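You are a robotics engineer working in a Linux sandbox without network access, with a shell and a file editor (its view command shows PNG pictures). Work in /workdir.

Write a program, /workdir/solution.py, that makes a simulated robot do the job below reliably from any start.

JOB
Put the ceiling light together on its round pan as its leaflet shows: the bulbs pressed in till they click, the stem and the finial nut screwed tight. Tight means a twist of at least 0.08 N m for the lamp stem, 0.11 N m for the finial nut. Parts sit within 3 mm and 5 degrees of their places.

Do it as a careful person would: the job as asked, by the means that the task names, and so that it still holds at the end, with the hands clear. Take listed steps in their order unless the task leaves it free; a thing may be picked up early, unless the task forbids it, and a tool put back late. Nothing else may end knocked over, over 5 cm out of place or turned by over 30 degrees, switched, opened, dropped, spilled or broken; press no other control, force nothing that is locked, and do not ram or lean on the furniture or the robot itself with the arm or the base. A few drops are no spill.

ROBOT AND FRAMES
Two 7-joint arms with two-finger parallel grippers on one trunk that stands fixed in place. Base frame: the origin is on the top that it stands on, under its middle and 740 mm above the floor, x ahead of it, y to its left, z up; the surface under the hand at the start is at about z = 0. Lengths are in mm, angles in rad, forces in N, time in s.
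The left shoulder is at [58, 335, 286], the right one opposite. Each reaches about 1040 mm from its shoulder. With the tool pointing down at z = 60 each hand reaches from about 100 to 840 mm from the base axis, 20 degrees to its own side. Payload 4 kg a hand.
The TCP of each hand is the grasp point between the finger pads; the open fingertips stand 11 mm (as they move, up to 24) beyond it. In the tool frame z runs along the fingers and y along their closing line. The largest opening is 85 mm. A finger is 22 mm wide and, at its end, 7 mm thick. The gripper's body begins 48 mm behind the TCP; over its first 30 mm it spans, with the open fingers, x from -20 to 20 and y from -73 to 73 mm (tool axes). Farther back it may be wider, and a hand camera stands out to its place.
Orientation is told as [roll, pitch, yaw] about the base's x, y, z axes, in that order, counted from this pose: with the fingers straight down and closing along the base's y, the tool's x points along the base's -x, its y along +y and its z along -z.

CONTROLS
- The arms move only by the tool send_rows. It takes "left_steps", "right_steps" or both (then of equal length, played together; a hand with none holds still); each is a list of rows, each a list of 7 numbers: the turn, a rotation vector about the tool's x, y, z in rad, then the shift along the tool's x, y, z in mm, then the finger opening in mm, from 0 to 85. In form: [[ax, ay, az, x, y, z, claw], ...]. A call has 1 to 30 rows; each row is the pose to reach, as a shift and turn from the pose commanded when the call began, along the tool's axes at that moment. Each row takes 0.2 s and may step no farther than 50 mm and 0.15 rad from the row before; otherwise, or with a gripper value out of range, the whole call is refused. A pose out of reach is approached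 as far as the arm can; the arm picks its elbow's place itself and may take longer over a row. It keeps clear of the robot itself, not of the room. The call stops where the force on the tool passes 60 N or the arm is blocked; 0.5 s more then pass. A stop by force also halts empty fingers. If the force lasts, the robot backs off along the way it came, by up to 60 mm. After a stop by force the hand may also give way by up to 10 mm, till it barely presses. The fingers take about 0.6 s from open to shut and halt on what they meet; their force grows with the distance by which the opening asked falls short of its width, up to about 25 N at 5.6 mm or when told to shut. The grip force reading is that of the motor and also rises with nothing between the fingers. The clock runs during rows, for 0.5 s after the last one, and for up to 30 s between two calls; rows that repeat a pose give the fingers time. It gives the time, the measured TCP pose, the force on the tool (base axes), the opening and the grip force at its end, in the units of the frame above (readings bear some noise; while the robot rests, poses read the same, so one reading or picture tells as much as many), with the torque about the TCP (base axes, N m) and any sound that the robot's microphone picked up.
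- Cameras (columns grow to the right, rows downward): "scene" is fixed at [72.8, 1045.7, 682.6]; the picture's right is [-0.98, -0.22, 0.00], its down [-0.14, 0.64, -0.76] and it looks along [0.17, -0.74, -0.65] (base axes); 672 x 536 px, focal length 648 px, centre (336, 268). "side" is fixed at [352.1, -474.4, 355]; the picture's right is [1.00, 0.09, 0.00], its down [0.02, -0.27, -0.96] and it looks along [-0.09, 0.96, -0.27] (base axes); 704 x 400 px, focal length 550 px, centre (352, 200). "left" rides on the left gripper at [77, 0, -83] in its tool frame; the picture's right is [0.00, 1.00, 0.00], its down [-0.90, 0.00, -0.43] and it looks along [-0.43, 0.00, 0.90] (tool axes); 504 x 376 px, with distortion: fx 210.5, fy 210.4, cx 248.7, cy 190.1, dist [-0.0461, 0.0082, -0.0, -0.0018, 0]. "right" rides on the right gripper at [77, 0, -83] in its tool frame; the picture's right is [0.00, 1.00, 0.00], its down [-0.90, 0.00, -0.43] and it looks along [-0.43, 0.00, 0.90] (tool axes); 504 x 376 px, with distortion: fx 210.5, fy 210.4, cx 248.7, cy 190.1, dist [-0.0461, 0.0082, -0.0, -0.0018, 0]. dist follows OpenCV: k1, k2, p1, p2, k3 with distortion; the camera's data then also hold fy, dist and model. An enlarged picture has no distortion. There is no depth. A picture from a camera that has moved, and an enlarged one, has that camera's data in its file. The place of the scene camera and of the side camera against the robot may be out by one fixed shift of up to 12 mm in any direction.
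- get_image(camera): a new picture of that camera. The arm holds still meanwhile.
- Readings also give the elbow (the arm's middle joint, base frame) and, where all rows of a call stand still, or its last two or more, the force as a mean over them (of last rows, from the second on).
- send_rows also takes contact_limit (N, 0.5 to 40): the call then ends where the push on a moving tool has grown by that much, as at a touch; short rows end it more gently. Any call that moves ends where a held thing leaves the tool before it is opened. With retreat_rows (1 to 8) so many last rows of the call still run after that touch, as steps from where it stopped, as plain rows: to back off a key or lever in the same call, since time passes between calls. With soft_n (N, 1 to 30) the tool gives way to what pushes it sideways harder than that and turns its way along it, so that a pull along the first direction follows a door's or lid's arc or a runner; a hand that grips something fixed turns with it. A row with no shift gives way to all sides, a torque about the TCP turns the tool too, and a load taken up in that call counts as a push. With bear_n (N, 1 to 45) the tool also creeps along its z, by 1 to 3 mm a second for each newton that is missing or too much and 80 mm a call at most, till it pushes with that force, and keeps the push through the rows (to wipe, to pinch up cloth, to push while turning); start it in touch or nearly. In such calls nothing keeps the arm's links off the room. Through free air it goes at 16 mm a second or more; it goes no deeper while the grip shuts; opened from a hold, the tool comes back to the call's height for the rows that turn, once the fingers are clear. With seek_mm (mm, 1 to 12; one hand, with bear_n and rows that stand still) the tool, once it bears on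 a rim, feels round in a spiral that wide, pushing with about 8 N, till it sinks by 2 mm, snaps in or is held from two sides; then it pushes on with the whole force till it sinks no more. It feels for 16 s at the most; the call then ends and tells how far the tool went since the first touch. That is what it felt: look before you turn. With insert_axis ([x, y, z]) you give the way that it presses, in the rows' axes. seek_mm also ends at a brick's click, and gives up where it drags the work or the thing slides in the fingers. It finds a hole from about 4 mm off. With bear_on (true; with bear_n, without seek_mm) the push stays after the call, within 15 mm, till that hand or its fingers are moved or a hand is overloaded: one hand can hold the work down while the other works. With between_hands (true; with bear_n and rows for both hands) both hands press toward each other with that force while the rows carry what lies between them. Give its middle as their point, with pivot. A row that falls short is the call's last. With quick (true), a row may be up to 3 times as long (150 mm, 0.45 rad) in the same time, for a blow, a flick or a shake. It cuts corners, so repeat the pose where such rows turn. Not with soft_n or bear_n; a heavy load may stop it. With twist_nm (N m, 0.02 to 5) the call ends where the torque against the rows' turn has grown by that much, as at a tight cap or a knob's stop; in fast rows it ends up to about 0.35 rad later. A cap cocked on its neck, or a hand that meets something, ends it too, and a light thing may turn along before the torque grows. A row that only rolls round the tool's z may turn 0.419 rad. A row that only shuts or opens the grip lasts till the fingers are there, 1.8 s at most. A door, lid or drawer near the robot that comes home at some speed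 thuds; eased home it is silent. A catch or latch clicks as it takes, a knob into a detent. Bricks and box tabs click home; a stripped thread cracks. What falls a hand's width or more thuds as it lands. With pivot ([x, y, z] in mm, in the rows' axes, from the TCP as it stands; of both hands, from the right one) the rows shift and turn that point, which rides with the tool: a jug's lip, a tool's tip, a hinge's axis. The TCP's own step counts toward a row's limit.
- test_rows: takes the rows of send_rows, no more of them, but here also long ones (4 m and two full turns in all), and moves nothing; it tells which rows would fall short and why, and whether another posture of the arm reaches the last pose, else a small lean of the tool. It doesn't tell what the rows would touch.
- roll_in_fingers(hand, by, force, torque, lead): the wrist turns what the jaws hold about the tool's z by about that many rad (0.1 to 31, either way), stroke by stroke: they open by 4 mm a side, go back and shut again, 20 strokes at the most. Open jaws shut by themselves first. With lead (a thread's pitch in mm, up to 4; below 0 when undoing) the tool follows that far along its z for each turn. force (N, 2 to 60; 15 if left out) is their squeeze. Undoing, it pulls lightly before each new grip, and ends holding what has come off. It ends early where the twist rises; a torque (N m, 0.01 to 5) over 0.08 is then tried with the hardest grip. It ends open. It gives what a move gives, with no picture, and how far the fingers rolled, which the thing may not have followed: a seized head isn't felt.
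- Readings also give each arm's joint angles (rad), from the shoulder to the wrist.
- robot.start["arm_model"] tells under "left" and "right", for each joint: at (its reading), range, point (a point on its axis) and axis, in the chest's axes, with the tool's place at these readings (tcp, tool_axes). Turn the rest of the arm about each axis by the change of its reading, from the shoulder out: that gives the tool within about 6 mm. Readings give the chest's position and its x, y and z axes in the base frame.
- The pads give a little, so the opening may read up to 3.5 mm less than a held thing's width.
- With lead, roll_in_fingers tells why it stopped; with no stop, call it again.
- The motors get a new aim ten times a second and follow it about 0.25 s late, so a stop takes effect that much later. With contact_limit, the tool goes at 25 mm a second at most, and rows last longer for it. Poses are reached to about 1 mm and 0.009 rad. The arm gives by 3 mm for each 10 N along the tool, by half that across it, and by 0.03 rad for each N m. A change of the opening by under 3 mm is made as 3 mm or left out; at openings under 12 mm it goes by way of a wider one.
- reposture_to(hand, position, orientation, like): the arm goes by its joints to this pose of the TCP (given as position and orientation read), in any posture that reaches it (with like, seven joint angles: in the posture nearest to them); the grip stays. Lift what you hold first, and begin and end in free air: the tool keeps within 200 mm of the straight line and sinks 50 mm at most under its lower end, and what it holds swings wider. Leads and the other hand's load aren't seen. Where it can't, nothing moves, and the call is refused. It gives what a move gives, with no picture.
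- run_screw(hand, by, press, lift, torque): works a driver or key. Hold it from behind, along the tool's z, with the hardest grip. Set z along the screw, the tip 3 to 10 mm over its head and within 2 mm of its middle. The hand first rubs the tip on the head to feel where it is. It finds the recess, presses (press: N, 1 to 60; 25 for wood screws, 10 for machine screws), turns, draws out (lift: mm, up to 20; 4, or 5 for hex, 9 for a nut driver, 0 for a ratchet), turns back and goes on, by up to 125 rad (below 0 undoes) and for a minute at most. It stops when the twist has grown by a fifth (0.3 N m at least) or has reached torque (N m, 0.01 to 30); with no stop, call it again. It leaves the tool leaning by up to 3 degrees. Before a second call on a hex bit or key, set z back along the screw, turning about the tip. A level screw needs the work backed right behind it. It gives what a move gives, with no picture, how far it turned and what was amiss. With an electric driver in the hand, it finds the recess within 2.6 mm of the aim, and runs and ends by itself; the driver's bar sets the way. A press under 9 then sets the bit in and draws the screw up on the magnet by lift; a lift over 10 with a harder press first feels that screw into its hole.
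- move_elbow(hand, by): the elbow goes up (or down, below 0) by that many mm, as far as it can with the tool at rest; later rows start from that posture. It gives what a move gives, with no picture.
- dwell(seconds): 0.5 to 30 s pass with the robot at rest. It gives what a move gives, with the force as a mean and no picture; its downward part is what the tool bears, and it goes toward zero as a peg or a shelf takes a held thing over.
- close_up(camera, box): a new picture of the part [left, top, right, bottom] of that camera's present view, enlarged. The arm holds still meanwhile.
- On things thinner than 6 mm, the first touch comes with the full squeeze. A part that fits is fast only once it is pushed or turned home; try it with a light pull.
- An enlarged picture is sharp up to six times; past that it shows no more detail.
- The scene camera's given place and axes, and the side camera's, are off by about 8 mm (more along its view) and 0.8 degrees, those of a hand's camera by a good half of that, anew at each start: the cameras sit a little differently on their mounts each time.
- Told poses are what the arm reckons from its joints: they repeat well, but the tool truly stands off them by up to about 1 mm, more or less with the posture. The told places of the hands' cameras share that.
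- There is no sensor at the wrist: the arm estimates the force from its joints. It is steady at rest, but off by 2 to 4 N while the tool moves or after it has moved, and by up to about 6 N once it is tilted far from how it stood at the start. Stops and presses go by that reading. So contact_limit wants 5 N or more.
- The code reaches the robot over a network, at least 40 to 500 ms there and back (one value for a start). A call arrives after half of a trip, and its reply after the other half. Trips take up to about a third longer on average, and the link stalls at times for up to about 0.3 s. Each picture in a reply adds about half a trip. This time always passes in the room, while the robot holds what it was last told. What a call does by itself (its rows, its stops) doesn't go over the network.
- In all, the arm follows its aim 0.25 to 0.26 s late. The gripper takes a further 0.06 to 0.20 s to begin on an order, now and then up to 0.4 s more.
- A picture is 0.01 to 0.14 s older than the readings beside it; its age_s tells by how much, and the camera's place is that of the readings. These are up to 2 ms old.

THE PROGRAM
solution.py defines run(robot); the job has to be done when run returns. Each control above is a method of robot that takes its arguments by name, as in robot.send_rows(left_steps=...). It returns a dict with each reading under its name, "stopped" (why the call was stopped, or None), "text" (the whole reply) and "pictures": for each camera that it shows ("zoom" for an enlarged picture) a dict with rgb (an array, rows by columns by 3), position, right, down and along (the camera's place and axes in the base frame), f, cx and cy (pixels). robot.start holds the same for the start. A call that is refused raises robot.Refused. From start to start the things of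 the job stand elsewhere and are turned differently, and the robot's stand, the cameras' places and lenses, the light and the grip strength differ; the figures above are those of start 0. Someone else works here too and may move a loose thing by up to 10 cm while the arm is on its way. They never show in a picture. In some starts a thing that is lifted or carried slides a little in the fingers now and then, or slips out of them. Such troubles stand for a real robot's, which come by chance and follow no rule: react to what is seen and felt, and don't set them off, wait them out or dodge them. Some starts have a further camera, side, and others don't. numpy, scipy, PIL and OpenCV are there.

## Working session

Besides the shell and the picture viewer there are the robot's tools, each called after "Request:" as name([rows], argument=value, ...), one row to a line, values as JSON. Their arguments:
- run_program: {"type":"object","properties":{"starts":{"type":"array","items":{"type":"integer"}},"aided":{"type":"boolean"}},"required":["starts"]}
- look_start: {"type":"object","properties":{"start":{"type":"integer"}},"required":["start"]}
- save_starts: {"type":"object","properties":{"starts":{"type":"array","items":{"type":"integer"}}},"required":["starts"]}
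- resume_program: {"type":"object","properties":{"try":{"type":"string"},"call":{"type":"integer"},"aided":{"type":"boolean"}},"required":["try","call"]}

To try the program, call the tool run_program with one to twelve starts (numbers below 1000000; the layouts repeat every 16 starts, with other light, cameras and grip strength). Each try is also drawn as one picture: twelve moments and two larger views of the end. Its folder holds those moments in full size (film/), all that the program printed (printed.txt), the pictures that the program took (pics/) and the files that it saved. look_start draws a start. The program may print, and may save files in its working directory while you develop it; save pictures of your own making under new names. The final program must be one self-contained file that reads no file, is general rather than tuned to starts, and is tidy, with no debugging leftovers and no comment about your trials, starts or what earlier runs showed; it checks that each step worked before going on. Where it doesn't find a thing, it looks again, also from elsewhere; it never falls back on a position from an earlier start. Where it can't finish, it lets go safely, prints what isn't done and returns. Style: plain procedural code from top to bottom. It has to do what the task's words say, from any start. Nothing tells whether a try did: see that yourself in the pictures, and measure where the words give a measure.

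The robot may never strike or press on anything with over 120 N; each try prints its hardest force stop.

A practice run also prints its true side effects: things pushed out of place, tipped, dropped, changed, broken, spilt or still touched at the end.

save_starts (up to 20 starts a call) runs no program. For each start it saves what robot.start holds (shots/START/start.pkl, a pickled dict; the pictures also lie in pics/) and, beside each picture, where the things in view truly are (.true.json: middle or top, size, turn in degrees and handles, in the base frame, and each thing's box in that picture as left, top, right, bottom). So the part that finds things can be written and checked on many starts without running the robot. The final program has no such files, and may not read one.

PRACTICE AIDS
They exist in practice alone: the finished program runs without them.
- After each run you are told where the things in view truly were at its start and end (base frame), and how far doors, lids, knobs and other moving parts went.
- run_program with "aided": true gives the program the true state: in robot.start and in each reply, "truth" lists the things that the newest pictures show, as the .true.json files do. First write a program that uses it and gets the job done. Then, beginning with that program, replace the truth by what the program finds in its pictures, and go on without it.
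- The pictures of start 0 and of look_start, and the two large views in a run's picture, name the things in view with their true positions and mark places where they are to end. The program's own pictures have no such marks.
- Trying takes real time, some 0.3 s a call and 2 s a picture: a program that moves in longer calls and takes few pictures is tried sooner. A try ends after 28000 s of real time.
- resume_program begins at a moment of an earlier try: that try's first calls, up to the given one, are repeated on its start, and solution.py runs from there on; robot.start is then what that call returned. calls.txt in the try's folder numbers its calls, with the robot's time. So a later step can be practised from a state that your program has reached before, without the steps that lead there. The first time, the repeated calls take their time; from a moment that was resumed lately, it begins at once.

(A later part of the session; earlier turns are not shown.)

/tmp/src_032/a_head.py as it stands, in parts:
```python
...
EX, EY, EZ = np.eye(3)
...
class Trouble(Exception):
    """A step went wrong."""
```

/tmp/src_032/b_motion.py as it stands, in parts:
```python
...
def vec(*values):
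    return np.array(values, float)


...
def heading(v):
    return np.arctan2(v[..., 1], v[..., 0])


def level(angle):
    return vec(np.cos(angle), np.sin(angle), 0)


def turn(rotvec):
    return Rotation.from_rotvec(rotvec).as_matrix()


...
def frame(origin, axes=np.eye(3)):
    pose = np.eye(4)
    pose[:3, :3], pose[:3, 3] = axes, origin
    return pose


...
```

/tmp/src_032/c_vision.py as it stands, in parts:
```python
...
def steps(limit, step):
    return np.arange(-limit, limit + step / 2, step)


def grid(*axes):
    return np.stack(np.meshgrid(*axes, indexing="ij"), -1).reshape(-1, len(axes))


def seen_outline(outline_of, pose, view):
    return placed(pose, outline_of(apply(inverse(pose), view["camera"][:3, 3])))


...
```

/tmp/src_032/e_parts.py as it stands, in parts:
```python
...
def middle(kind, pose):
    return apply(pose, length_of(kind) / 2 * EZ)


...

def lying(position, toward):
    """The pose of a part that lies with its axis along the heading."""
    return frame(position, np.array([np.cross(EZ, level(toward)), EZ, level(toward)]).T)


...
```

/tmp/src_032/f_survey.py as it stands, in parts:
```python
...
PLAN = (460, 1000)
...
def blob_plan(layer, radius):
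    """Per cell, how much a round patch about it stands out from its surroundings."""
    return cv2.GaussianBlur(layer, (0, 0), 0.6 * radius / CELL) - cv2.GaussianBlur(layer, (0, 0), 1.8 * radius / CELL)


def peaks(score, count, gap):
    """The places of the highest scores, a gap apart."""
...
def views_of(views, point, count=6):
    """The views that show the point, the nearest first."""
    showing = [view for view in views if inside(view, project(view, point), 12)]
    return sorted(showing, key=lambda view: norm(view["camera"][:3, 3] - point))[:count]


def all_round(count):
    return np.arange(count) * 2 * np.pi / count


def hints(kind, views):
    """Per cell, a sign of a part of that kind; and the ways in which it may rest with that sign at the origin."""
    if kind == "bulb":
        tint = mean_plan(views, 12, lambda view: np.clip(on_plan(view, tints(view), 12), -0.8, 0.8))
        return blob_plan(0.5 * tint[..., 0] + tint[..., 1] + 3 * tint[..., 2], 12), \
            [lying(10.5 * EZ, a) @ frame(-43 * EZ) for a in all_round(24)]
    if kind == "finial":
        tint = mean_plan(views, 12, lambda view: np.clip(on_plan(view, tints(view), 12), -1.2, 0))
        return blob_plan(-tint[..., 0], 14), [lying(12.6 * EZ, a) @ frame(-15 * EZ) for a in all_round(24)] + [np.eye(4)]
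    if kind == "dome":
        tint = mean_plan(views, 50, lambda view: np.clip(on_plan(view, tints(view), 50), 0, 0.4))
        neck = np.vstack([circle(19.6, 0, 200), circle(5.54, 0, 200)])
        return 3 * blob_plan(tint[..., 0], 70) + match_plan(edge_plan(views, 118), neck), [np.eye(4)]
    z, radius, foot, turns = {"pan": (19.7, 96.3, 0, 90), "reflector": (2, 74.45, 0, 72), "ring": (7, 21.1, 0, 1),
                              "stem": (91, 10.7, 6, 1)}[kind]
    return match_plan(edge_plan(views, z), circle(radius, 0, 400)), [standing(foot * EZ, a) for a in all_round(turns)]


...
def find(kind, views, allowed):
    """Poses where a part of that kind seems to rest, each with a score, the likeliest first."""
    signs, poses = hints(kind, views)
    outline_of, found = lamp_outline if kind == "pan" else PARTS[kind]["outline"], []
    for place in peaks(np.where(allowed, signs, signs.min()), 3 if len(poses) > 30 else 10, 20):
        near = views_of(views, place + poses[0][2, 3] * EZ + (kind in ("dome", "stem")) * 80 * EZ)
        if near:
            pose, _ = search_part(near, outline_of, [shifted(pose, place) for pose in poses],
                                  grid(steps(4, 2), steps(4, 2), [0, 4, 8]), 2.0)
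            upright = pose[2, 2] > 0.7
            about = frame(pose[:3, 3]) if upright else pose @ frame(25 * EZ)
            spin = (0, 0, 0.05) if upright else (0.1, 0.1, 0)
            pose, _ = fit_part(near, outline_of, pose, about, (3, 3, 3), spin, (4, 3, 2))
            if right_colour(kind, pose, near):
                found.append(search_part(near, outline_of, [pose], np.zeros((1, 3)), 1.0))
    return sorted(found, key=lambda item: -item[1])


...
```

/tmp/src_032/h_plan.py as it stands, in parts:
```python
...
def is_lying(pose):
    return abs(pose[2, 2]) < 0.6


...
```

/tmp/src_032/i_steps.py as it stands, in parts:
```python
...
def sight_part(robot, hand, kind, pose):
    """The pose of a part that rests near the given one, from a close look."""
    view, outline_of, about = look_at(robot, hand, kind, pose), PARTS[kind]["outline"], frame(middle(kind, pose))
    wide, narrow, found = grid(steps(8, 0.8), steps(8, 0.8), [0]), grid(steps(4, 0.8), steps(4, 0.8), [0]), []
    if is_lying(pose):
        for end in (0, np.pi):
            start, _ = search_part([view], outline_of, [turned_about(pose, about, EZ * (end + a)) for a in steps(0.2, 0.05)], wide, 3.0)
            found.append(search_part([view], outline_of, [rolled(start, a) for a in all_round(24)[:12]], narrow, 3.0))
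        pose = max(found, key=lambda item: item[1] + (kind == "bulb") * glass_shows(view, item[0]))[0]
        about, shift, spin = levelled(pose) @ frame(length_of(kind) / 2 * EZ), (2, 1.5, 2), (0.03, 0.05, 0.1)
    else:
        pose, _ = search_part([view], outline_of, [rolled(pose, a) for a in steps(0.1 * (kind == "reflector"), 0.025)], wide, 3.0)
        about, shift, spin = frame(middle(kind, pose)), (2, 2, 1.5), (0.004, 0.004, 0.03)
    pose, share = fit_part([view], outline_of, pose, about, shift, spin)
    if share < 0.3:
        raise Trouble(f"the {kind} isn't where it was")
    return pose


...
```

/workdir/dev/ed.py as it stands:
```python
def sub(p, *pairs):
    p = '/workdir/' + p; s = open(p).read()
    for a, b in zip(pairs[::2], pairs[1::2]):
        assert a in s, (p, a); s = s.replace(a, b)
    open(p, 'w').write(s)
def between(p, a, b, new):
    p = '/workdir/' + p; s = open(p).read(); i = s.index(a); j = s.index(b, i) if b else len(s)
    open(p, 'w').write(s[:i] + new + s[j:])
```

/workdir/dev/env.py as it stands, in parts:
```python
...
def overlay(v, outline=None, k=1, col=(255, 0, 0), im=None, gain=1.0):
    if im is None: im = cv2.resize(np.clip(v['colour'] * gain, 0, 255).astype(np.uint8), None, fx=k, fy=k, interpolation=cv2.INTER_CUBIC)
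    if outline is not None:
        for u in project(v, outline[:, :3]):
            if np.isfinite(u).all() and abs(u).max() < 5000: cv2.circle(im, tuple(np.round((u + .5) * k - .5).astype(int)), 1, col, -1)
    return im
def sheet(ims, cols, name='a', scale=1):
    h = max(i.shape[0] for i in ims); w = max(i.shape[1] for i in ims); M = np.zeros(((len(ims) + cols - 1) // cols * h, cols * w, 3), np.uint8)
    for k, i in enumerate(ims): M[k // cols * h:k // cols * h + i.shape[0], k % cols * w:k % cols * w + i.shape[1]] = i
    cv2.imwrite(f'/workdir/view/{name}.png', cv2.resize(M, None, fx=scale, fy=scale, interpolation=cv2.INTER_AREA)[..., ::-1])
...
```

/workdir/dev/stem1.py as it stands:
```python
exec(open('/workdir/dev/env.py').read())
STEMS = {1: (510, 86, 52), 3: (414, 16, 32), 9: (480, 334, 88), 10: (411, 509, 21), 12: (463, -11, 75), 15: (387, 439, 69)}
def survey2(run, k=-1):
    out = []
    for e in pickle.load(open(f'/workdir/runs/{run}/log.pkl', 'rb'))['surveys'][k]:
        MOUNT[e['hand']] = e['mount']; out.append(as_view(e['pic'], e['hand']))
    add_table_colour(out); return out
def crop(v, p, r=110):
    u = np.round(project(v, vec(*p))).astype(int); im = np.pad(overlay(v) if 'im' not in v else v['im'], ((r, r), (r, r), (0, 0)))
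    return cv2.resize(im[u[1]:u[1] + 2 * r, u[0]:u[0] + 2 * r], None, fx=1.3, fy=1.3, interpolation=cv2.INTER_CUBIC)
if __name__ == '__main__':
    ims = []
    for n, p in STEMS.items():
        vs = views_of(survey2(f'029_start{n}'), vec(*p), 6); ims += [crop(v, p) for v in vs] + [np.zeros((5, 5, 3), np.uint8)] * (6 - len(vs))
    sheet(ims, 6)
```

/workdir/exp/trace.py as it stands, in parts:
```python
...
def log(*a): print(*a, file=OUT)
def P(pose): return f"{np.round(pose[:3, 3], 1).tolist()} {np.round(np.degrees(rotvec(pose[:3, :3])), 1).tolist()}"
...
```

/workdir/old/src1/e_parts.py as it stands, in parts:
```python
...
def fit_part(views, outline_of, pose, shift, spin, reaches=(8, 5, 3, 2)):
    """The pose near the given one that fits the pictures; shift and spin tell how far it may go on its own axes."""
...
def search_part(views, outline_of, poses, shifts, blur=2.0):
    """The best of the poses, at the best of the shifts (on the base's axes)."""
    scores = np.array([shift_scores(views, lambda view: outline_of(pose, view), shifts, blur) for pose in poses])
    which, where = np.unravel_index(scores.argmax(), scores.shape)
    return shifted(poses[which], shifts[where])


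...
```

```bash
cd /workdir && for s in 80 89 155; do echo == $s; awk '/== pick \[.dome/,/== pick \[.finial/' runs/036_start$s/log.txt | grep -E "==|fit|rel|high|touch" | cut -c1-150 | uniq; done; python3 - <<'EOF'
import glob, re, cv2, numpy as np
rows = []
for s in (80, 89, 155):
    txt = open(f'runs/036_start{s}/log.txt').read()
    part = txt[txt.index("== pick ['dome"):]; names = re.findall(r'fit (\S+)', part)[:4]
    rows.append(np.hstack([cv2.resize(cv2.imread(f'runs/036_start{s}/{n}.jpg'), (400, 298)) for n in names]))
cv2.imwrite('view/a.png', np.vstack(rows))
EOF
```

```text
== 80
== pick ['dome'] after call 402
      fit f406_060_sight_part share 0.91 [174.0, 603.0, -0.6] [0.0, -0.0, 4.5] moved [-0.4, -1.0, -1.3]
== fit_load ['left'] after call 410
      fit f414_061_sight_lamp share 0.72 [272.9, 352.1, -0.4] [0.0, -0.0, -100.3] moved [-0.3, 0.5, -0.0]
      fit f415_062_sight_lamp share 0.59 [272.9, 351.9, -0.4] [0.0, -0.0, -101.4] moved [-0.0, -0.2, -0.0]
      fit f418_063_sight_load share 0.91 [273.6, 351.9, 168.1] [-0.0, 0.2, -56.4] moved [0.1, -0.0, -1.7]
      fit f418_064_sight_load share 0.93 [273.9, 351.9, 168.2] [0.0, 0.1, -56.4] moved [-1.0, -0.1, -0.7]
      fit f418_065_sight_load share 0.93 [273.9, 351.9, 168.2] [0.0, 0.1, -56.4] moved [-1.0, -0.1, -0.7]
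      rel [14.6, 0.1, 124.3] [-152.8, -88.2, 8.9]
   #420 814.5 send{'contact_limit': 6} l [271.6, 352.0, 157.7] [-0.0, -0.12, -3.08] w38.6 F[0.1, -0.7, 2.6] q3 -0.0 q7 0.0 stopped in row 8 (left hand
   #421 815.6 send{'contact_limit': 6} l [271.6, 352.0, 157.7] [-0.0, -0.12, -3.08] w38.6 F[-0.4, -0.3, 3.0] q3 -0.0 q7 0.0 stopped in row 2 (left han
   high dome 25.0
   #424 819.6 send{'contact_limit': 6} l [273.4, 351.8, 157.6] [-0.0, -0.12, -3.08] w38.6 F[-0.7, 0.8, 2.0] q3 -0.0 q7 0.0 stopped in row 8 (left hand
   #425 820.6 send{'contact_limit': 6} l [273.5, 351.7, 157.6] [-0.0, -0.12, -3.08] w38.6 F[-0.3, 0.7, -0.7] q3 -0.0 q7 0.0 stopped in row 3 (left han
   high dome 24.9
   #428 824.6 send{'contact_limit': 6} l [272.2, 352.5, 157.6] [0.0, -0.11, -3.08] w38.6 F[1.5, 0.2, 0.9] q3 -0.0 q7 0.0 stopped in row 8 (left hand):
   #429 825.7 send{'contact_limit': 6} l [272.1, 352.5, 157.6] [0.0, -0.11, -3.08] w38.6 F[1.8, 0.0, 1.3] q3 -0.0 q7 0.0 stopped in row 3 (left hand):
   high dome 24.9
   #432 831.3 send{'contact_limit': 6} l [273.9, 350.9, 133.3] [-0.0, -0.12, -3.08] w38.2 F[-0.2, 0.2, 1.0] q3 -0.0 q7 0.0 stopped in row 17 (left han
   high dome 0.6
      fit f435_066_sight_lamp share 0.75 [274.0, 351.2, -0.4] [0.0, -0.0, -101.4] moved [0.2, 0.3, -0.0]
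      fit f436_067_sight_lamp share 0.38 [272.3, 350.6, -0.4] [0.0, -0.0, -101.4] moved [-1.7, -0.6, -0.0]
      fit f437_068_sight_part share 0.82 [273.8, 351.4, 7.1] [-0.0, -0.0, -56.4] moved [-0.1, -0.1, -0.4]
== pick ['ring'] after call 437
      fit f442_069_sight_part share 0.91 [420.6, 505.3, 0.2] [0.0, -0.0, 0.0] moved [-0.6, -0.7, -1.5]
== fit_load ['left'] after call 446
      fit f449_070_sight_lamp share 0.69 [273.8, 351.3, -0.4] [0.0, -0.0, -95.7] moved [-0.4, -0.3, -0.0]
      fit f450_071_sight_lamp share 0.44 [274.9, 351.0, -0.4] [0.0, -0.0, -95.7] moved [1.1, -0.3, 0.0]
      fit f451_072_sight_load share 0.82 [271.2, 350.7, 198.6] [0.3, -0.3, -26.4] moved [-0.9, -0.1, 0.3]
      fit f451_073_sight_load share 0.82 [271.1, 350.7, 198.4] [0.3, -0.2, -26.4] moved [0.5, 0.0, 1.0]
      fit f451_074_sight_load share 0.82 [271.1, 350.7, 198.4] [0.3, -0.2, -26.4] moved [0.5, 0.0, 1.0]
      rel [-0.9, 0.0, 22.5] [-173.8, -46.6, 0.2]
   #453 856.0 send{'contact_limit': 6} l [276.6, 349.9, 164.1] [-0.0, -0.0, -2.98] w41.7 F[0.1, -1.8, 3.7] q3 -0.0 q7 -0.1 stopped in row 3 (left hand
   #454 857.0 send{'contact_limit': 6} l [276.8, 349.9, 164.1] [-0.0, -0.0, -2.98] w41.7 F[0.5, -1.4, 3.1] q3 -0.0 q7 -0.1 stopped in row 2 (left hand
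   high ring 16.0
   #457 860.0 send{'contact_limit': 6} l [276.3, 352.0, 163.7] [0.0, -0.0, -2.97] w41.7 F[0.8, 0.0, 1.2] q3 -0.0 q7 -0.0 stopped in row 3 (left hand):
   #458 861.1 send{'contact_limit': 6} l [276.5, 352.0, 163.7] [0.0, -0.0, -2.97] w41.7 F[0.4, -0.2, 0.5] q3 -0.0 q7 -0.0 stopped in row 3 (left hand)
   high ring 15.6
   #461 865.0 send{'contact_limit': 6} l [274.2, 350.9, 149.3] [0.0, 0.0, -2.98] w41.7 F[1.0, 0.0, 2.3] q3 -0.0 q7 -0.1 stopped in row 8 (left hand): 
   high ring 1.2
      fit f464_075_sight_lamp share 0.69 [273.3, 350.9, -0.4] [0.0, -0.0, -102.9] moved [0.4, -0.1, 0.0]
      fit f465_076_sight_lamp share 0.60 [272.6, 350.7, -0.4] [0.0, -0.0, -102.9] moved [-0.7, -0.3, -0.0]
      fit f466_077_sight_part share 0.87 [273.3, 350.7, 125.7] [0.0, -0.1, -27.9] moved [-0.1, 0.0, 0.1]
== pick ['finial'] after call 466
== 89
== pick ['dome'] after call 579
      fit f583_100_sight_part share 0.86 [229.6, 683.4, -0.6] [-0.0, -0.0, -0.0] moved [0.1, -0.6, -0.4]
== fit_load ['left'] after call 587
      fit f591_101_sight_lamp share 0.76 [297.4, 423.7, -0.3] [-0.0, -0.0, -79.8] moved [-0.5, 0.5, -0.0]
      fit f592_102_sight_lamp share 0.53 [298.0, 423.2, -0.3] [-0.0, -0.0, -80.5] moved [0.5, -0.5, 0.0]
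      fit f595_103_sight_load share 0.97 [296.7, 422.3, 170.4] [-0.4, 0.3, -35.2] moved [-0.8, -0.4, 0.2]
      fit f595_104_sight_load share 0.97 [296.7, 422.3, 170.4] [-0.4, 0.3, -35.2] moved [-0.8, -0.4, 0.2]
      fit f595_105_sight_load share 0.97 [295.9, 421.9, 170.1] [-0.6, 0.5, -35.2] moved [3.7, 1.7, 1.3]
      rel [-0.9, 0.0, 122.1] [155.7, 89.9, 0.6]
   #597 1138.9 send{'contact_limit': 6} l [299.1, 423.7, 163.9] [-0.0, 0.01, -2.72] w38.8 F[-1.8, -0.4, 0.7] q3 0.1 q7 -0.0 stopped in row 5 (left han
   #598 1140.1 send{'contact_limit': 6} l [299.4, 423.7, 163.9] [-0.0, 0.01, -2.72] w38.8 F[-1.8, 0.5, 0.6] q3 0.1 q7 -0.0 stopped in row 3 (left hand
   high dome 34.1
   #601 1143.8 send{'contact_limit': 6} l [297.1, 424.0, 164.1] [-0.0, 0.01, -2.71] w38.8 F[-3.5, 1.3, -1.6] q3 0.1 q7 -0.0 stopped in row 5 (left han
   #602 1145.0 send{'contact_limit': 6} l [297.2, 424.0, 163.7] [-0.0, 0.01, -2.71] w38.8 F[-4.1, 1.6, 0.2] q3 0.1 q7 -0.0 stopped in row 2 (left hand
   high dome 33.9
   #605 1151.1 send{'contact_limit': 6} l [297.4, 422.6, 129.2] [0.0, 0.0, -2.72] w38.8 F[-0.6, 0.1, -0.7] q3 0.1 q7 0.0 stopped in row 17 (left hand)
   high dome -0.6
      fit f608_106_sight_lamp share 0.54 [297.9, 423.3, -0.3] [-0.0, -0.0, -77.6] moved [-0.1, 0.1, -0.0]
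      fit f609_107_sight_lamp share 0.40 [300.5, 423.1, -0.3] [-0.0, -0.0, -77.6] moved [2.6, -0.2, -0.0]
      fit f610_108_sight_part share 0.76 [297.4, 423.2, 6.6] [-0.0, 0.0, -32.6] moved [-0.6, 0.0, -1.1]
== pick ['ring'] after call 610
      fit f615_109_sight_part share 0.93 [465.2, 483.5, -0.1] [0.0, -0.0, 0.0] moved [-1.1, -0.5, -1.9]
== fit_load ['left'] after call 619
      fit f622_110_sight_lamp share 0.62 [297.8, 423.1, -0.3] [-0.0, -0.0, -73.3] moved [-0.7, -0.0, 0.0]
      fit f623_111_sight_lamp share 0.34 [298.0, 423.0, -0.3] [-0.0, -0.0, -73.3] moved [0.2, -0.1, -0.0]
      fit f624_112_sight_load share 0.84 [300.5, 422.7, 199.2] [0.4, -0.6, -2.6] moved [0.1, 0.1, 0.5]
      fit f624_113_sight_load share 0.82 [300.4, 422.7, 199.2] [0.4, -0.6, -2.6] moved [0.8, 0.4, 1.2]
      fit f624_114_sight_load share 0.82 [300.4, 422.7, 199.2] [0.4, -0.6, -2.6] moved [0.8, 0.4, 1.2]
      rel [0.2, 0.0, 22.3] [-173.8, -46.6, 0.7]
   #626 1179.4 send{'contact_limit': 6} l [298.0, 422.3, 149.1] [-0.0, -0.01, -2.59] w40.5 F[-3.0, 0.5, -0.6] q3 0.2 q7 -0.1 stopped in row 9 (left ha
   high ring 1.1
      fit f629_115_sight_lamp share 0.59 [297.7, 422.4, -0.3] [-0.0, -0.0, -66.2] moved [-0.3, -0.6, 0.0]
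      fit f630_116_sight_lamp share 0.43 [297.8, 422.0, -0.3] [-0.0, -0.0, -66.2] moved [0.1, -0.4, 0.0]
      fit f631_117_sight_part share 0.77 [297.4, 422.5, 125.2] [0.0, -0.0, 8.8] moved [-0.4, -0.3, -0.5]
== pick ['finial'] after call 631
== 155
== pick ['dome'] after call 303
      fit f307_059_sight_part share 0.97 [235.7, 278.9, -1.0] [0.0, -0.0, 0.0] moved [-0.1, -0.2, -0.7]
== fit_load ['right'] after call 311
      fit f314_060_sight_lamp share 0.77 [234.4, 22.4, -0.6] [-0.0, -0.0, 6.7] moved [0.1, 0.4, -0.0]
      fit f315_061_sight_lamp share 0.57 [234.4, 22.4, -0.6] [-0.0, -0.0, 8.0] moved [0.0, 0.0, -0.0]
      fit f318_062_sight_load share 0.97 [234.5, 22.7, 169.9] [-0.1, 0.1, -7.2] moved [-0.0, -0.2, 0.6]
      fit f318_063_sight_load share 0.97 [234.6, 23.0, 170.0] [0.0, 0.0, -7.2] moved [-0.2, -0.6, -0.8]
      fit f318_064_sight_load share 0.97 [234.6, 23.0, 170.0] [0.0, 0.0, -7.2] moved [-0.2, -0.6, -0.8]
      rel [-0.2, 0.1, 121.7] [142.7, 109.5, 0.1]
   #320 672.7 send{'contact_limit': 6} r [234.8, 22.3, 154.0] [-0.0, 0.0, -1.96] w38.4 F[-0.1, -0.3, 2.6] q3 -0.4 q7 -0.1 stopped in row 9 (right hand
   #321 673.9 send{'contact_limit': 6} r [234.8, 22.3, 154.0] [-0.0, 0.0, -1.96] w38.4 F[-0.1, 0.0, 0.8] q3 -0.4 q7 -0.1 stopped in row 3 (right hand)
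   high dome 25.0
   #324 677.6 send{'contact_limit': 6} r [232.9, 23.4, 164.2] [-0.0, 0.0, -1.95] w38.4 F[0.0, -0.1, -1.3] q3 -0.4 q7 -0.1 stopped in row 5 (right hand
   #325 678.8 send{'contact_limit': 6} r [233.0, 23.6, 163.9] [-0.0, 0.0, -1.95] w38.4 F[0.3, -0.8, -0.4] q3 -0.4 q7 -0.1 stopped in row 2 (right hand
   high dome 34.9
   #328 684.8 send{'contact_limit': 6} r [234.7, 19.9, 129.5] [-0.0, 0.0, -1.96] w38.4 F[0.7, -0.2, -0.6] q3 -0.4 q7 -0.1 stopped in row 17 (right han
   high dome 0.5
      fit f331_065_sight_lamp share 0.86 [235.6, 21.0, -0.6] [-0.0, -0.0, -0.6] moved [0.1, -0.4, 0.0]
      fit f332_066_sight_lamp share 0.39 [235.7, 21.2, -0.6] [-0.0, -0.0, -0.6] moved [0.2, 0.1, 0.0]
      fit f333_067_sight_part share 0.85 [235.5, 20.9, 7.2] [-0.0, -0.0, -15.6] moved [-0.2, -0.3, -0.2]
== pick ['ring'] after call 333
      fit f341_068_sight_part share 0.87 [407.1, 154.6, 0.0] [-0.0, -0.0, 0.9] moved [-0.4, -0.2, -0.2]
== fit_load ['left'] after call 345
      fit f348_069_sight_lamp share 0.78 [236.4, 20.4, -0.6] [-0.0, -0.0, -9.2] moved [-0.3, 0.3, -0.0]
      fit f349_070_sight_lamp share 0.39 [236.5, 21.1, -0.6] [-0.0, -0.0, -9.2] moved [0.1, 0.7, -0.0]
      fit f350_071_sight_load share 0.77 [235.2, 21.9, 201.1] [-0.4, -0.6, -30.8] moved [-0.1, 0.1, 1.0]
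      fit f350_072_sight_load share 0.75 [235.1, 22.0, 200.9] [-0.3, -0.5, -30.8] moved [0.6, -1.0, 1.5]
      fit f350_073_sight_load share 0.75 [235.1, 22.0, 200.9] [-0.3, -0.5, -30.8] moved [0.6, -1.0, 1.5]
      rel [-0.1, 0.0, 21.9] [173.7, -46.5, -1.0]
   #352 725.2 send{'contact_limit': 6} l [235.9, 20.3, 148.8] [0.0, -0.01, 1.93] w42.0 F[-1.4, 0.3, 1.5] q3 -0.5 q7 -0.1 stopped in row 8 (left hand):
   high ring 1.5
      fit f355_074_sight_lamp share 0.62 [236.2, 20.8, -0.6] [-0.0, -0.0, -9.2] moved [-0.3, -0.3, 0.0]
      fit f356_075_sight_lamp share 0.32 [236.5, 21.1, -0.6] [-0.0, -0.0, -9.2] moved [0.3, 0.3, -0.0]
      fit f357_076_sight_part share 0.74 [236.1, 20.8, 125.6] [-0.1, -0.0, -39.2] moved [-0.4, -0.2, 0.2]
== pick ['finial'] after call 357
```

View /workdir/view/a.png

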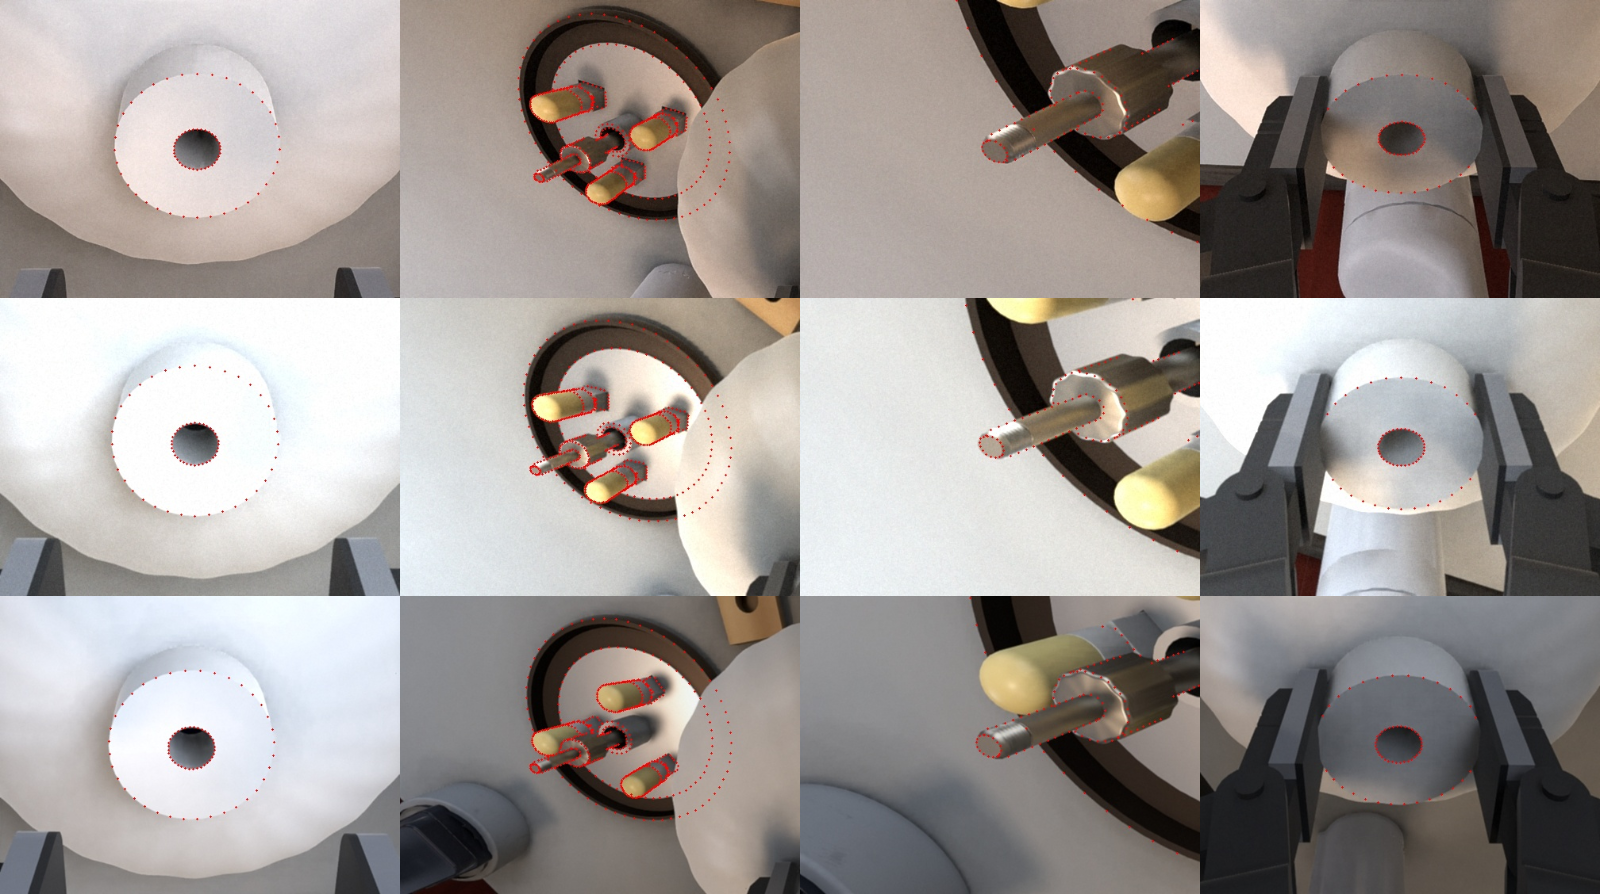

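```bash
cd /workdir && python3 - <<'EOF'
import glob, re, collections, numpy as np
D = collections.defaultdict(list); slips = []
for f in sorted(glob.glob('runs/02[678]*/log.txt') + glob.glob('runs/03[06]*/log.txt')):
    run = f.split('/')[1]; kind = None; last = None
    lines = open(f).read().split('\n')
    for i, l in enumerate(lines):
        m = re.match(r"== pick \['(\w+)", l)
        if m: kind = m.group(1)
        m = re.search(r"fit f(\d+)_\d+_(\w+) share ([\d.]+)", l)
        if m:
            key = (m.group(2), kind)
            if m.group(2) == 'sight_lamp' and last and last[0] == 'sight_lamp': last = None; continue
            if m.group(2) == 'sight_load' and last and last[1] == m.group(1):
                D[key][-1] = max(D[key][-1], (float(m.group(3)), run + '#' + m.group(1))); continue
            D[key].append((float(m.group(3)), run + '#' + m.group(1))); last = (m.group(2), m.group(1))
        if 'slipped' in l and 'start37' not in run: slips.append((run, l[:90]))
for k in sorted(D): print(k, len(D[k]), [f"{a:.2f} {b[1:3]}/{b[9:]}" for a, b in sorted(D[k])[:5]])
print(*slips, sep='\n')
EOF
```

```text
('hand_back', 'bulb') 16 ['0.44 28/70#190', '0.45 27/48#161', '0.48 28/72#220', '0.49 30/77#313', '0.51 30/89#300']
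('hand_over', 'bulb') 119 ['0.57 30/81#250', '0.62 28/70#379', '0.62 30/83#263', '0.63 27/53#339', '0.64 36/80#334']
('hand_over', 'finial') 31 ['0.52 27/53#671', '0.56 36/136#340', '0.56 36/89#668', '0.57 26/39#447', '0.57 30/83#371']
('hover', 'reflector') 38 ['0.46 27/52#110', '0.55 30/89#116', '0.55 36/89#190', '0.57 28/68#196', '0.57 30/76#121']
('sight_lamp', 'bulb') 143 ['0.53 36/145#212', '0.56 36/106#198', '0.57 36/96#279', '0.58 36/96#218', '0.59 36/106#160']
('sight_lamp', 'dome') 65 ['0.38 27/48#552', '0.54 28/68#456', '0.54 36/89#608', '0.55 28/75#292', '0.58 30/78#399']
('sight_lamp', 'finial') 39 ['0.24 27/53#702', '0.34 27/58#527', '0.59 28/68#526', '0.64 28/75#349', '0.68 26/32#835']
('sight_lamp', 'reflector') 73 ['0.66 36/80#206', '0.68 36/89#195', '0.70 36/80#192', '0.71 26/32#103', '0.71 26/37#102']
('sight_lamp', 'ring') 65 ['0.49 28/75#306', '0.52 30/78#413', '0.56 30/77#469', '0.58 28/68#470', '0.59 26/33#396']
('sight_lamp', 'stem') 43 ['0.36 27/53#579', '0.40 27/48#527', '0.41 27/58#404', '0.59 36/89#548', '0.64 30/89#405']
('sight_load', 'bulb') 366 ['0.53 26/32#428', '0.62 27/58#149', '0.63 27/58#292', '0.64 30/83#203', '0.65 28/69#314']
('sight_load', 'dome') 34 ['0.86 26/33#350', '0.88 28/66#288', '0.90 26/34#296', '0.90 26/34#313', '0.90 27/53#608']
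('sight_load', 'finial') 93 ['0.55 30/81#365', '0.56 26/35#373', '0.57 26/33#503', '0.57 28/69#549', '0.57 30/78#466']
('sight_load', 'reflector') 76 ['0.72 28/68#195', '0.72 30/89#115', '0.74 30/79#114', '0.74 36/142#114', '0.74 36/155#124']
('sight_load', 'ring') 34 ['0.72 28/66#309', '0.74 26/32#699', '0.74 27/53#629', '0.75 27/48#577', '0.77 26/34#334']
('sight_load', 'stem') 36 ['0.71 28/70#473', '0.72 30/76#355', '0.72 36/145#286', '0.73 28/69#353', '0.74 26/33#285']
('sight_part', 'bulb') 1070 ['0.12 30/77#142', '0.21 26/32#267', '0.44 26/34#171', '0.46 30/77#138', '0.65 26/42#266']
('sight_part', 'dome') 63 ['0.75 28/71#311', '0.76 36/142#335', '0.76 36/89#610', '0.78 27/48#563', '0.78 28/66#295']
('sight_part', 'finial') 60 ['0.09 26/33#408', '0.21 27/48#1124', '0.21 27/48#783', '0.22 27/48#985', '0.57 26/32#848']
('sight_part', 'reflector') 75 ['0.33 36/89#101', '0.74 30/89#127', '0.74 36/155#136', '0.75 28/69#170', '0.76 30/83#131']
('sight_part', 'ring') 62 ['0.71 27/53#620', '0.74 28/75#315', '0.74 36/155#357', '0.75 26/38#366', '0.75 27/53#636']
('sight_part', 'stem') 43 ['0.61 27/48#482', '0.64 28/72#296', '0.68 26/35#301', '0.69 30/89#398', '0.71 26/38#318']
('026_start32', '!! TROUBLE in pick: the finial slipped out of the left hand')
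('026_start39', '!! TROUBLE in pick: the reflector slipped out of the left hand')
('027_start48', '!! TROUBLE in pick: the stem slipped out of the left hand')
('027_start48', '!! TROUBLE in hover: the finial slipped out of the left hand')
('028_start68', '!! TROUBLE in hover: the dome slipped out of the left hand')
('028_start69', '!! TROUBLE in pick: the finial slipped out of the right hand')
```

```bash
cd /workdir && sed -i 's/    if share < 0.3:\n        raise Trouble(f"the {kind} isn/X/' src/i_steps.py && python3 - <<'EOF'
import sys; sys.path.insert(0, 'dev')
from ed import sub
sub('src/i_steps.py', '''    if share < 0.3:
        raise Trouble(f"the {kind} isn't where it was")''', '''    if share < 0.4:
        raise Trouble(f"the {kind} isn't where it was")''')
EOF
for r in 026_start32 026_start39 027_start48 028_start68 028_start69; do echo "=== $r"; grep -B 3 "slipped" runs/$r/log.txt | cut -c1-140; done; awk '/the finial slipped/,0' runs/027_start48/log.txt | grep -E "^==|^!!|^      finial|plan|sight_part" | cut -c1-140 | head -30; cat runs/027_start48/printed.txt | tail -5
```

```text
=== 026_start32
   #712 1360.0 send{'contact_limit': 6} l [479.0, 306.9, 25.8] [0.0, 0.02, 1.67] w30.0 F[0.9, -0.7, 0.6] q3 -0.2 q7 1.3  
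   #713 1361.2 send l [478.9, 307.0, 25.9] [0.0, 0.02, 1.67] w22.8 F[1.3, -0.6, 0.9] q3 -0.2 q7 1.3  
   #714 1362.3 send l [478.7, 306.5, 71.0] [-0.0, 0.02, 1.67] w0.0 F[2.0, -0.3, 0.2] q3 -0.2 q7 1.3 stopped in row 1 (left hand): the held t
!! TROUBLE in pick: the finial slipped out of the left hand
=== 026_start39
   #96 163.2 send{'contact_limit': 6} l [267.2, -175.3, 47.2] [0.0, 0.0, 2.24] w35.8 F[-0.1, -0.2, 0.0] q3 -0.4 q7 -0.6  
   #97 164.5 send l [267.3, -175.3, 47.6] [0.0, 0.0, 2.24] w28.5 F[0.1, 0.1, 0.8] q3 -0.4 q7 -0.6  
   #98 165.3 send l [267.2, -175.3, 92.9] [0.0, 0.0, 2.24] w19.2 F[0.5, 0.6, -0.6] q3 -0.4 q7 -0.6  
!! TROUBLE in pick: the reflector slipped out of the left hand
=== 027_start48
   #407 796.4 send{'contact_limit': 6} l [420.6, 374.7, 92.8] [0.0, -0.0, 3.14] w29.7 F[-0.4, -0.7, -0.1] q3 -0.3 q7 -0.1  
   #408 798.0 send l [420.7, 374.7, 93.1] [0.0, -0.0, 3.14] w21.4 F[-0.4, -0.8, 0.5] q3 -0.3 q7 -0.1  
   #409 799.4 send l [420.3, 374.8, 137.4] [0.0, -0.0, 3.14] w7.9 F[-0.1, -1.7, -1.2] q3 -0.4 q7 -0.1 stopped in row 1 (left hand): the held
!! TROUBLE in pick: the stem slipped out of the left hand
--
   #709 1629.0 send r [259.4, -700.5, 331.1] [0.0, 0.0, 2.24] w30.4 F[0.2, 3.0, 0.2] q3 0.5 q7 0.3  
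== fit_load ['left'] after call 709
   #710 1630.7 send l [357.8, 89.0, 256.9] [0.64, 0.11, 3.0] w0.0 F[-0.5, -1.1, -0.5] q3 0.0 q7 0.5 stopped in row 5 (left hand): the held t
!! TROUBLE in hover: the finial slipped out of the left hand
=== 028_start68
   #368 981.6 send l [342.0, 776.0, 166.5] [-0.0, 0.01, -2.09] w37.7 F[-0.6, 1.1, -2.2] q3 0.5 q7 0.2  
== fit_load ['left'] after call 368
   #369 983.7 send l [344.0, 757.8, 294.3] [-0.0, 0.01, -2.09] w0.0 F[-0.1, 2.3, -0.3] q3 0.5 q7 0.1 stopped in row 4 (left hand): the held 
!! TROUBLE in hover: the dome slipped out of the left hand
=== 028_start69
   #454 1092.9 send{'contact_limit': 6} r [461.0, 19.7, 25.5] [-0.0, 0.0, -3.14] w30.4 F[-0.5, 0.4, 0.1] q3 -0.5 q7 -1.1  
   #455 1094.7 send r [461.0, 19.6, 25.3] [-0.0, 0.0, -3.14] w22.8 F[-0.5, 0.6, 0.0] q3 -0.5 q7 -1.1  
   #456 1096.7 send r [461.1, 19.9, 70.8] [-0.0, 0.0, -3.14] w0.0 F[-1.1, 1.5, 0.5] q3 -0.6 q7 -1.1 stopped in row 1 (right hand): the held 
!! TROUBLE in pick: the finial slipped out of the right hand
!! TROUBLE in hover: the finial slipped out of the left hand
== take_stock [] after call 710
      finial [368.8, 10.9, 19.8]
== pick ['finial'] after call 775
   plan finial [368.8, 10.9, 0.3] [-0.0, -0.0, 0.0]: cost 0.10 left width 26 spot None
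      fit f783_121_sight_part share 0.21 [368.2, 5.6, 1.5] [-0.0, -0.0, 0.0] moved [0.2, -0.5, 1.3]
!! TROUBLE in sight_part: the finial isn't where it was
== take_stock [] after call 783
== pick ['finial'] after call 853
!! TROUBLE in pick: no finial was seen
== take_stock [] after call 853
== pick ['finial'] after call 916
!! TROUBLE in pick: no finial was seen
== take_stock [] after call 916
      finial [369.0, 10.9, 19.6]
== pick ['finial'] after call 978
   plan finial [369.0, 10.9, 0.1] [-0.0, -0.0, 0.0]: cost 0.11 left width 26 spot None
      fit f985_122_sight_part share 0.22 [368.3, 5.0, 2.9] [-0.1, -0.0, 0.0] moved [0.2, -1.1, 2.8]
!! TROUBLE in sight_part: the finial isn't where it was
== take_stock [] after call 985
== pick ['finial'] after call 1053
!! TROUBLE in pick: no finial was seen
== take_stock [] after call 1053
      finial [364.4, 5.3, 17.3]
== pick ['finial'] after call 1119
   plan finial [364.4, 5.3, -2.2] [-0.0, -0.0, 0.0]: cost 0.11 left width 26 spot None
      fit f1124_123_sight_part share 0.21 [366.8, 8.1, -2.1] [0.0, 0.0, 0.0] moved [-0.8, -0.3, 0.2]
!! TROUBLE in sight_part: the finial isn't where it was
== take_stock [] after call 1124
== pick ['finial'] after call 1188
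Setback: the finial isn't where it was
Setback: no finial was seen
Setback: the finial isn't where it was
Setback: no finial was seen
Not fitted: finial nut
```

```bash
cd /workdir && cat > dev/fin48.py <<'EOF'
exec(open('/workdir/dev/stem1.py').read().split("if __name__")[0])
vs = survey2('027_start48', -1)
near = views_of(vs, vec(368, 8, 15), 6)
ims = [crop(v, (368, 8, 15), 60) for v in near]
ims = [cv2.resize(i, (330, 330)) for i in ims] + [cv2.resize(cv2.imread(f)[..., ::-1], (440, 330))[:, 55:385] for f in sorted(glob.glob('/workdir/runs/027_start48/f*_12[123]_sight_part.jpg'))]
sheet(ims, 5)
print([(P(p), round(float(s), 2)) for p, s in find('finial', vs, np.ones(PLAN, bool))][:4])
EOF
python3 dev/fin48.py
```

```text
[(([368.89, 9.6, -3.52], [-0.0, -0.0, -0.01]), 0.31)]
```

View /workdir/view/a.png

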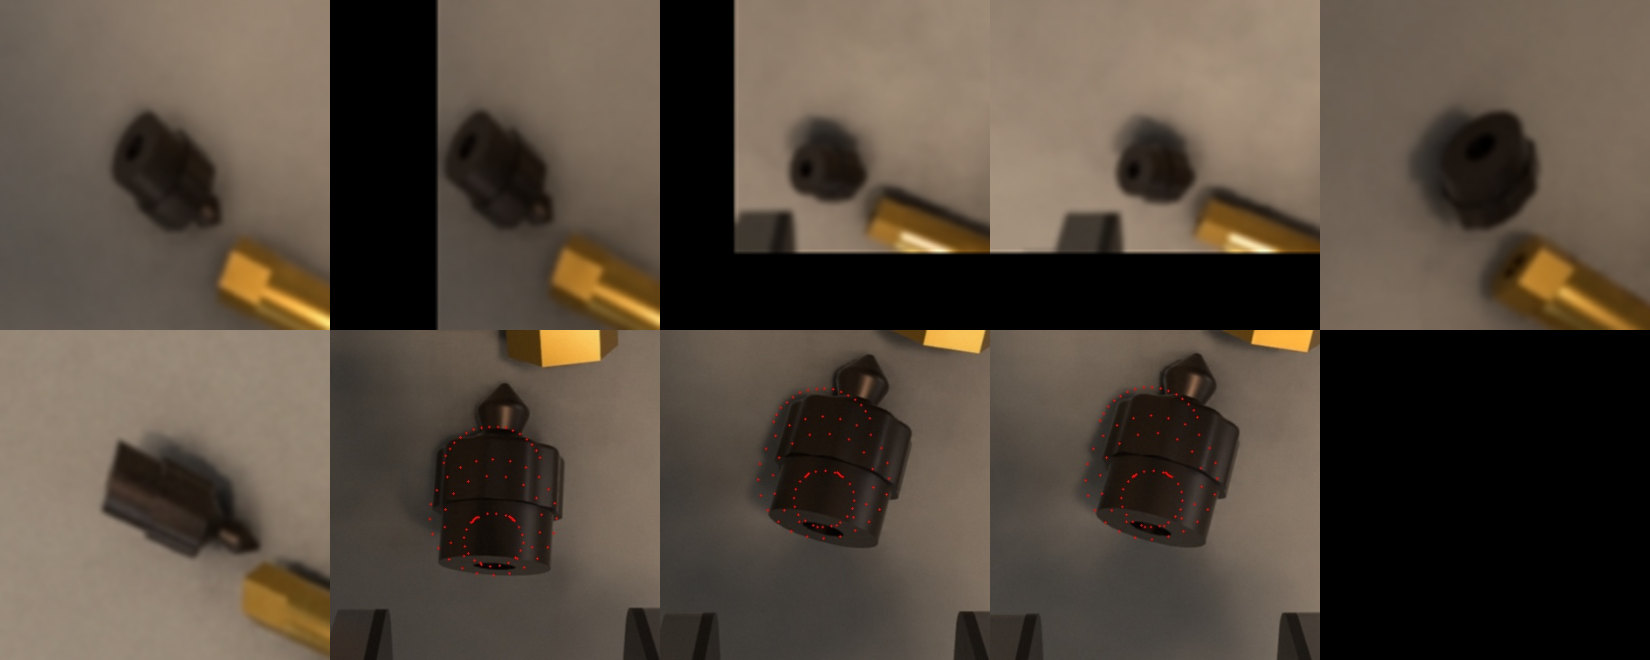

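```bash
cd /workdir
python3 - <<'EOF'
import sys; sys.path.insert(0, 'dev')
from ed import sub
sub('src/f_survey.py', '''        return blob_plan(-tint[..., 0], 14), [lying(12.6 * EZ, a) @ frame(-15 * EZ) for a in all_round(24)] + [np.eye(4)]
''', '''        rests = [lying(z * EZ, a, dip) @ frame(-15 * EZ) for z, dip in ((12.6, 0), (15.5, 0.65)) for a in all_round(24)]
        return blob_plan(-tint[..., 0], 14), rests + [np.eye(4)]
''', '''peaks(np.where(allowed, signs, signs.min()), 3 if len(poses) > 30 else 10, 20)''', '''peaks(np.where(allowed, signs, signs.min()), 3 if len(poses) > 60 else 10, 20)''')
sub('src/e_parts.py', '''def lying(position, toward):
    """The pose of a part that lies with its axis along the heading."""
    return frame(position, np.array([np.cross(EZ, level(toward)), EZ, level(toward)]).T)
''', '''def lying(position, toward, dip=0.0):
    """The pose of a part that lies with its axis along the heading, dipping by an angle."""
    return frame(position, np.array([np.cross(EZ, level(toward)), EZ, level(toward)]).T @ turn(EX * dip))
''')
sub('src/h_plan.py', 'return abs(pose[2, 2]) < 0.6', 'return pose[2, 2] < 0.8')
EOF
cat > dev/fin48.py <<'EOF'
exec(open('/workdir/dev/stem1.py').read().split("if __name__")[0])
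for k in (-1, -2, -3, -4):
    vs = survey2('027_start48', k)
    print([(middle('finial', p).round(1).tolist(), p[:3, 2].round(2).tolist(), round(float(s), 2)) for p, s in find('finial', vs, np.ones(PLAN, bool))][:4])
EOF
python3 dev/fin48.py
cat > dev/any1.py <<'EOF'
exec(open('/workdir/dev/stem1.py').read().split("if __name__")[0])
import time
BLOCK = {1: (464, 70), 3: (473, 1), 9: (471, 338), 10: (468, 477), 12: (478, -30), 15: (396, 429)}
ims = []
for n in map(int, sys.argv[1:]):
    vs = survey2(f'029_start{n}'); T = vec(*STEMS[n]); near = views_of(vs, T, 6); t0 = time.time()
    poses = [lying(T, a, dip) @ frame(-62 * EZ) for dip in steps(1.5, 0.1) for a in all_round(int(63 * np.cos(dip)) + 1)]
    pose, s = search_part(near, stem_outline, poses, grid(*[steps(2, 2)] * 3), 2.0)
    pose, share = fit_part(near, stem_outline, pose, pose @ frame(62 * EZ), (3, 3, 3), (0.1, 0.1, 0), (4, 3, 2))
    print(n, round(s, 2), round(share, 2), 'final', round(search_part(near, stem_outline, [pose], np.zeros((1, 3)), 1.0)[1], 2), 'blur3', round(search_part(near, stem_outline, [pose], np.zeros((1, 3)), 3.0)[1], 2), middle('stem', pose).round(), T, pose[:3, 2].round(2), len(near), round(time.time() - t0), flush=True)
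    pickle.dump(pose, open(f'/tmp/stempose{n}.pkl', 'wb'))
    for v in near: v['im'] = overlay(v, seen_outline(stem_outline, pose, v)[::2])
    ims += [crop(v, T, 90) for v in near] + [np.zeros((5, 5, 3), np.uint8)] * (6 - len(near))
sheet(ims, 6)
EOF
python3 dev/any1.py 1 3 9 10 12 15
```

```text
[([362.8, 4.0, 13.0], [-0.45, -0.64, -0.62], 0.6)]
[([362.8, 4.1, 12.7], [-0.45, -0.64, -0.62], 0.61)]
[([362.8, 3.8, 12.8], [-0.46, -0.64, -0.62], 0.62), ([344.2, 351.4, 13.4], [0.08, -0.73, -0.67], 0.07)]
[([362.8, 4.0, 12.0], [-0.45, -0.63, -0.64], 0.62)]
1 0.41 0.64 final 0.47 blur3 0.51 [510.  86.  53.] [510.  86.  52.] [0.85 0.29 0.44] 4 7
3 0.48 0.6 final 0.53 blur3 0.56 [415.  16.  32.] [414.  16.  32.] [-0.93  0.35 -0.07] 5 9
9 0.33 0.63 final 0.5 blur3 0.47 [481. 333.  89.] [480. 334.  88.] [-0. -0.  1.] 4 7
10 0.47 0.56 final 0.49 blur3 0.55 [412. 509.  20.] [411. 509.  21.] [-0.76  0.6  -0.27] 5 9
12 0.35 0.75 final 0.45 blur3 0.4 [463. -13.  76.] [463. -11.  75.] [-0.27  0.34  0.9 ] 4 7
15 0.34 0.59 final 0.43 blur3 0.42 [388. 439.  69.] [387. 439.  69.] [-0.16  0.18  0.97] 6 10
```

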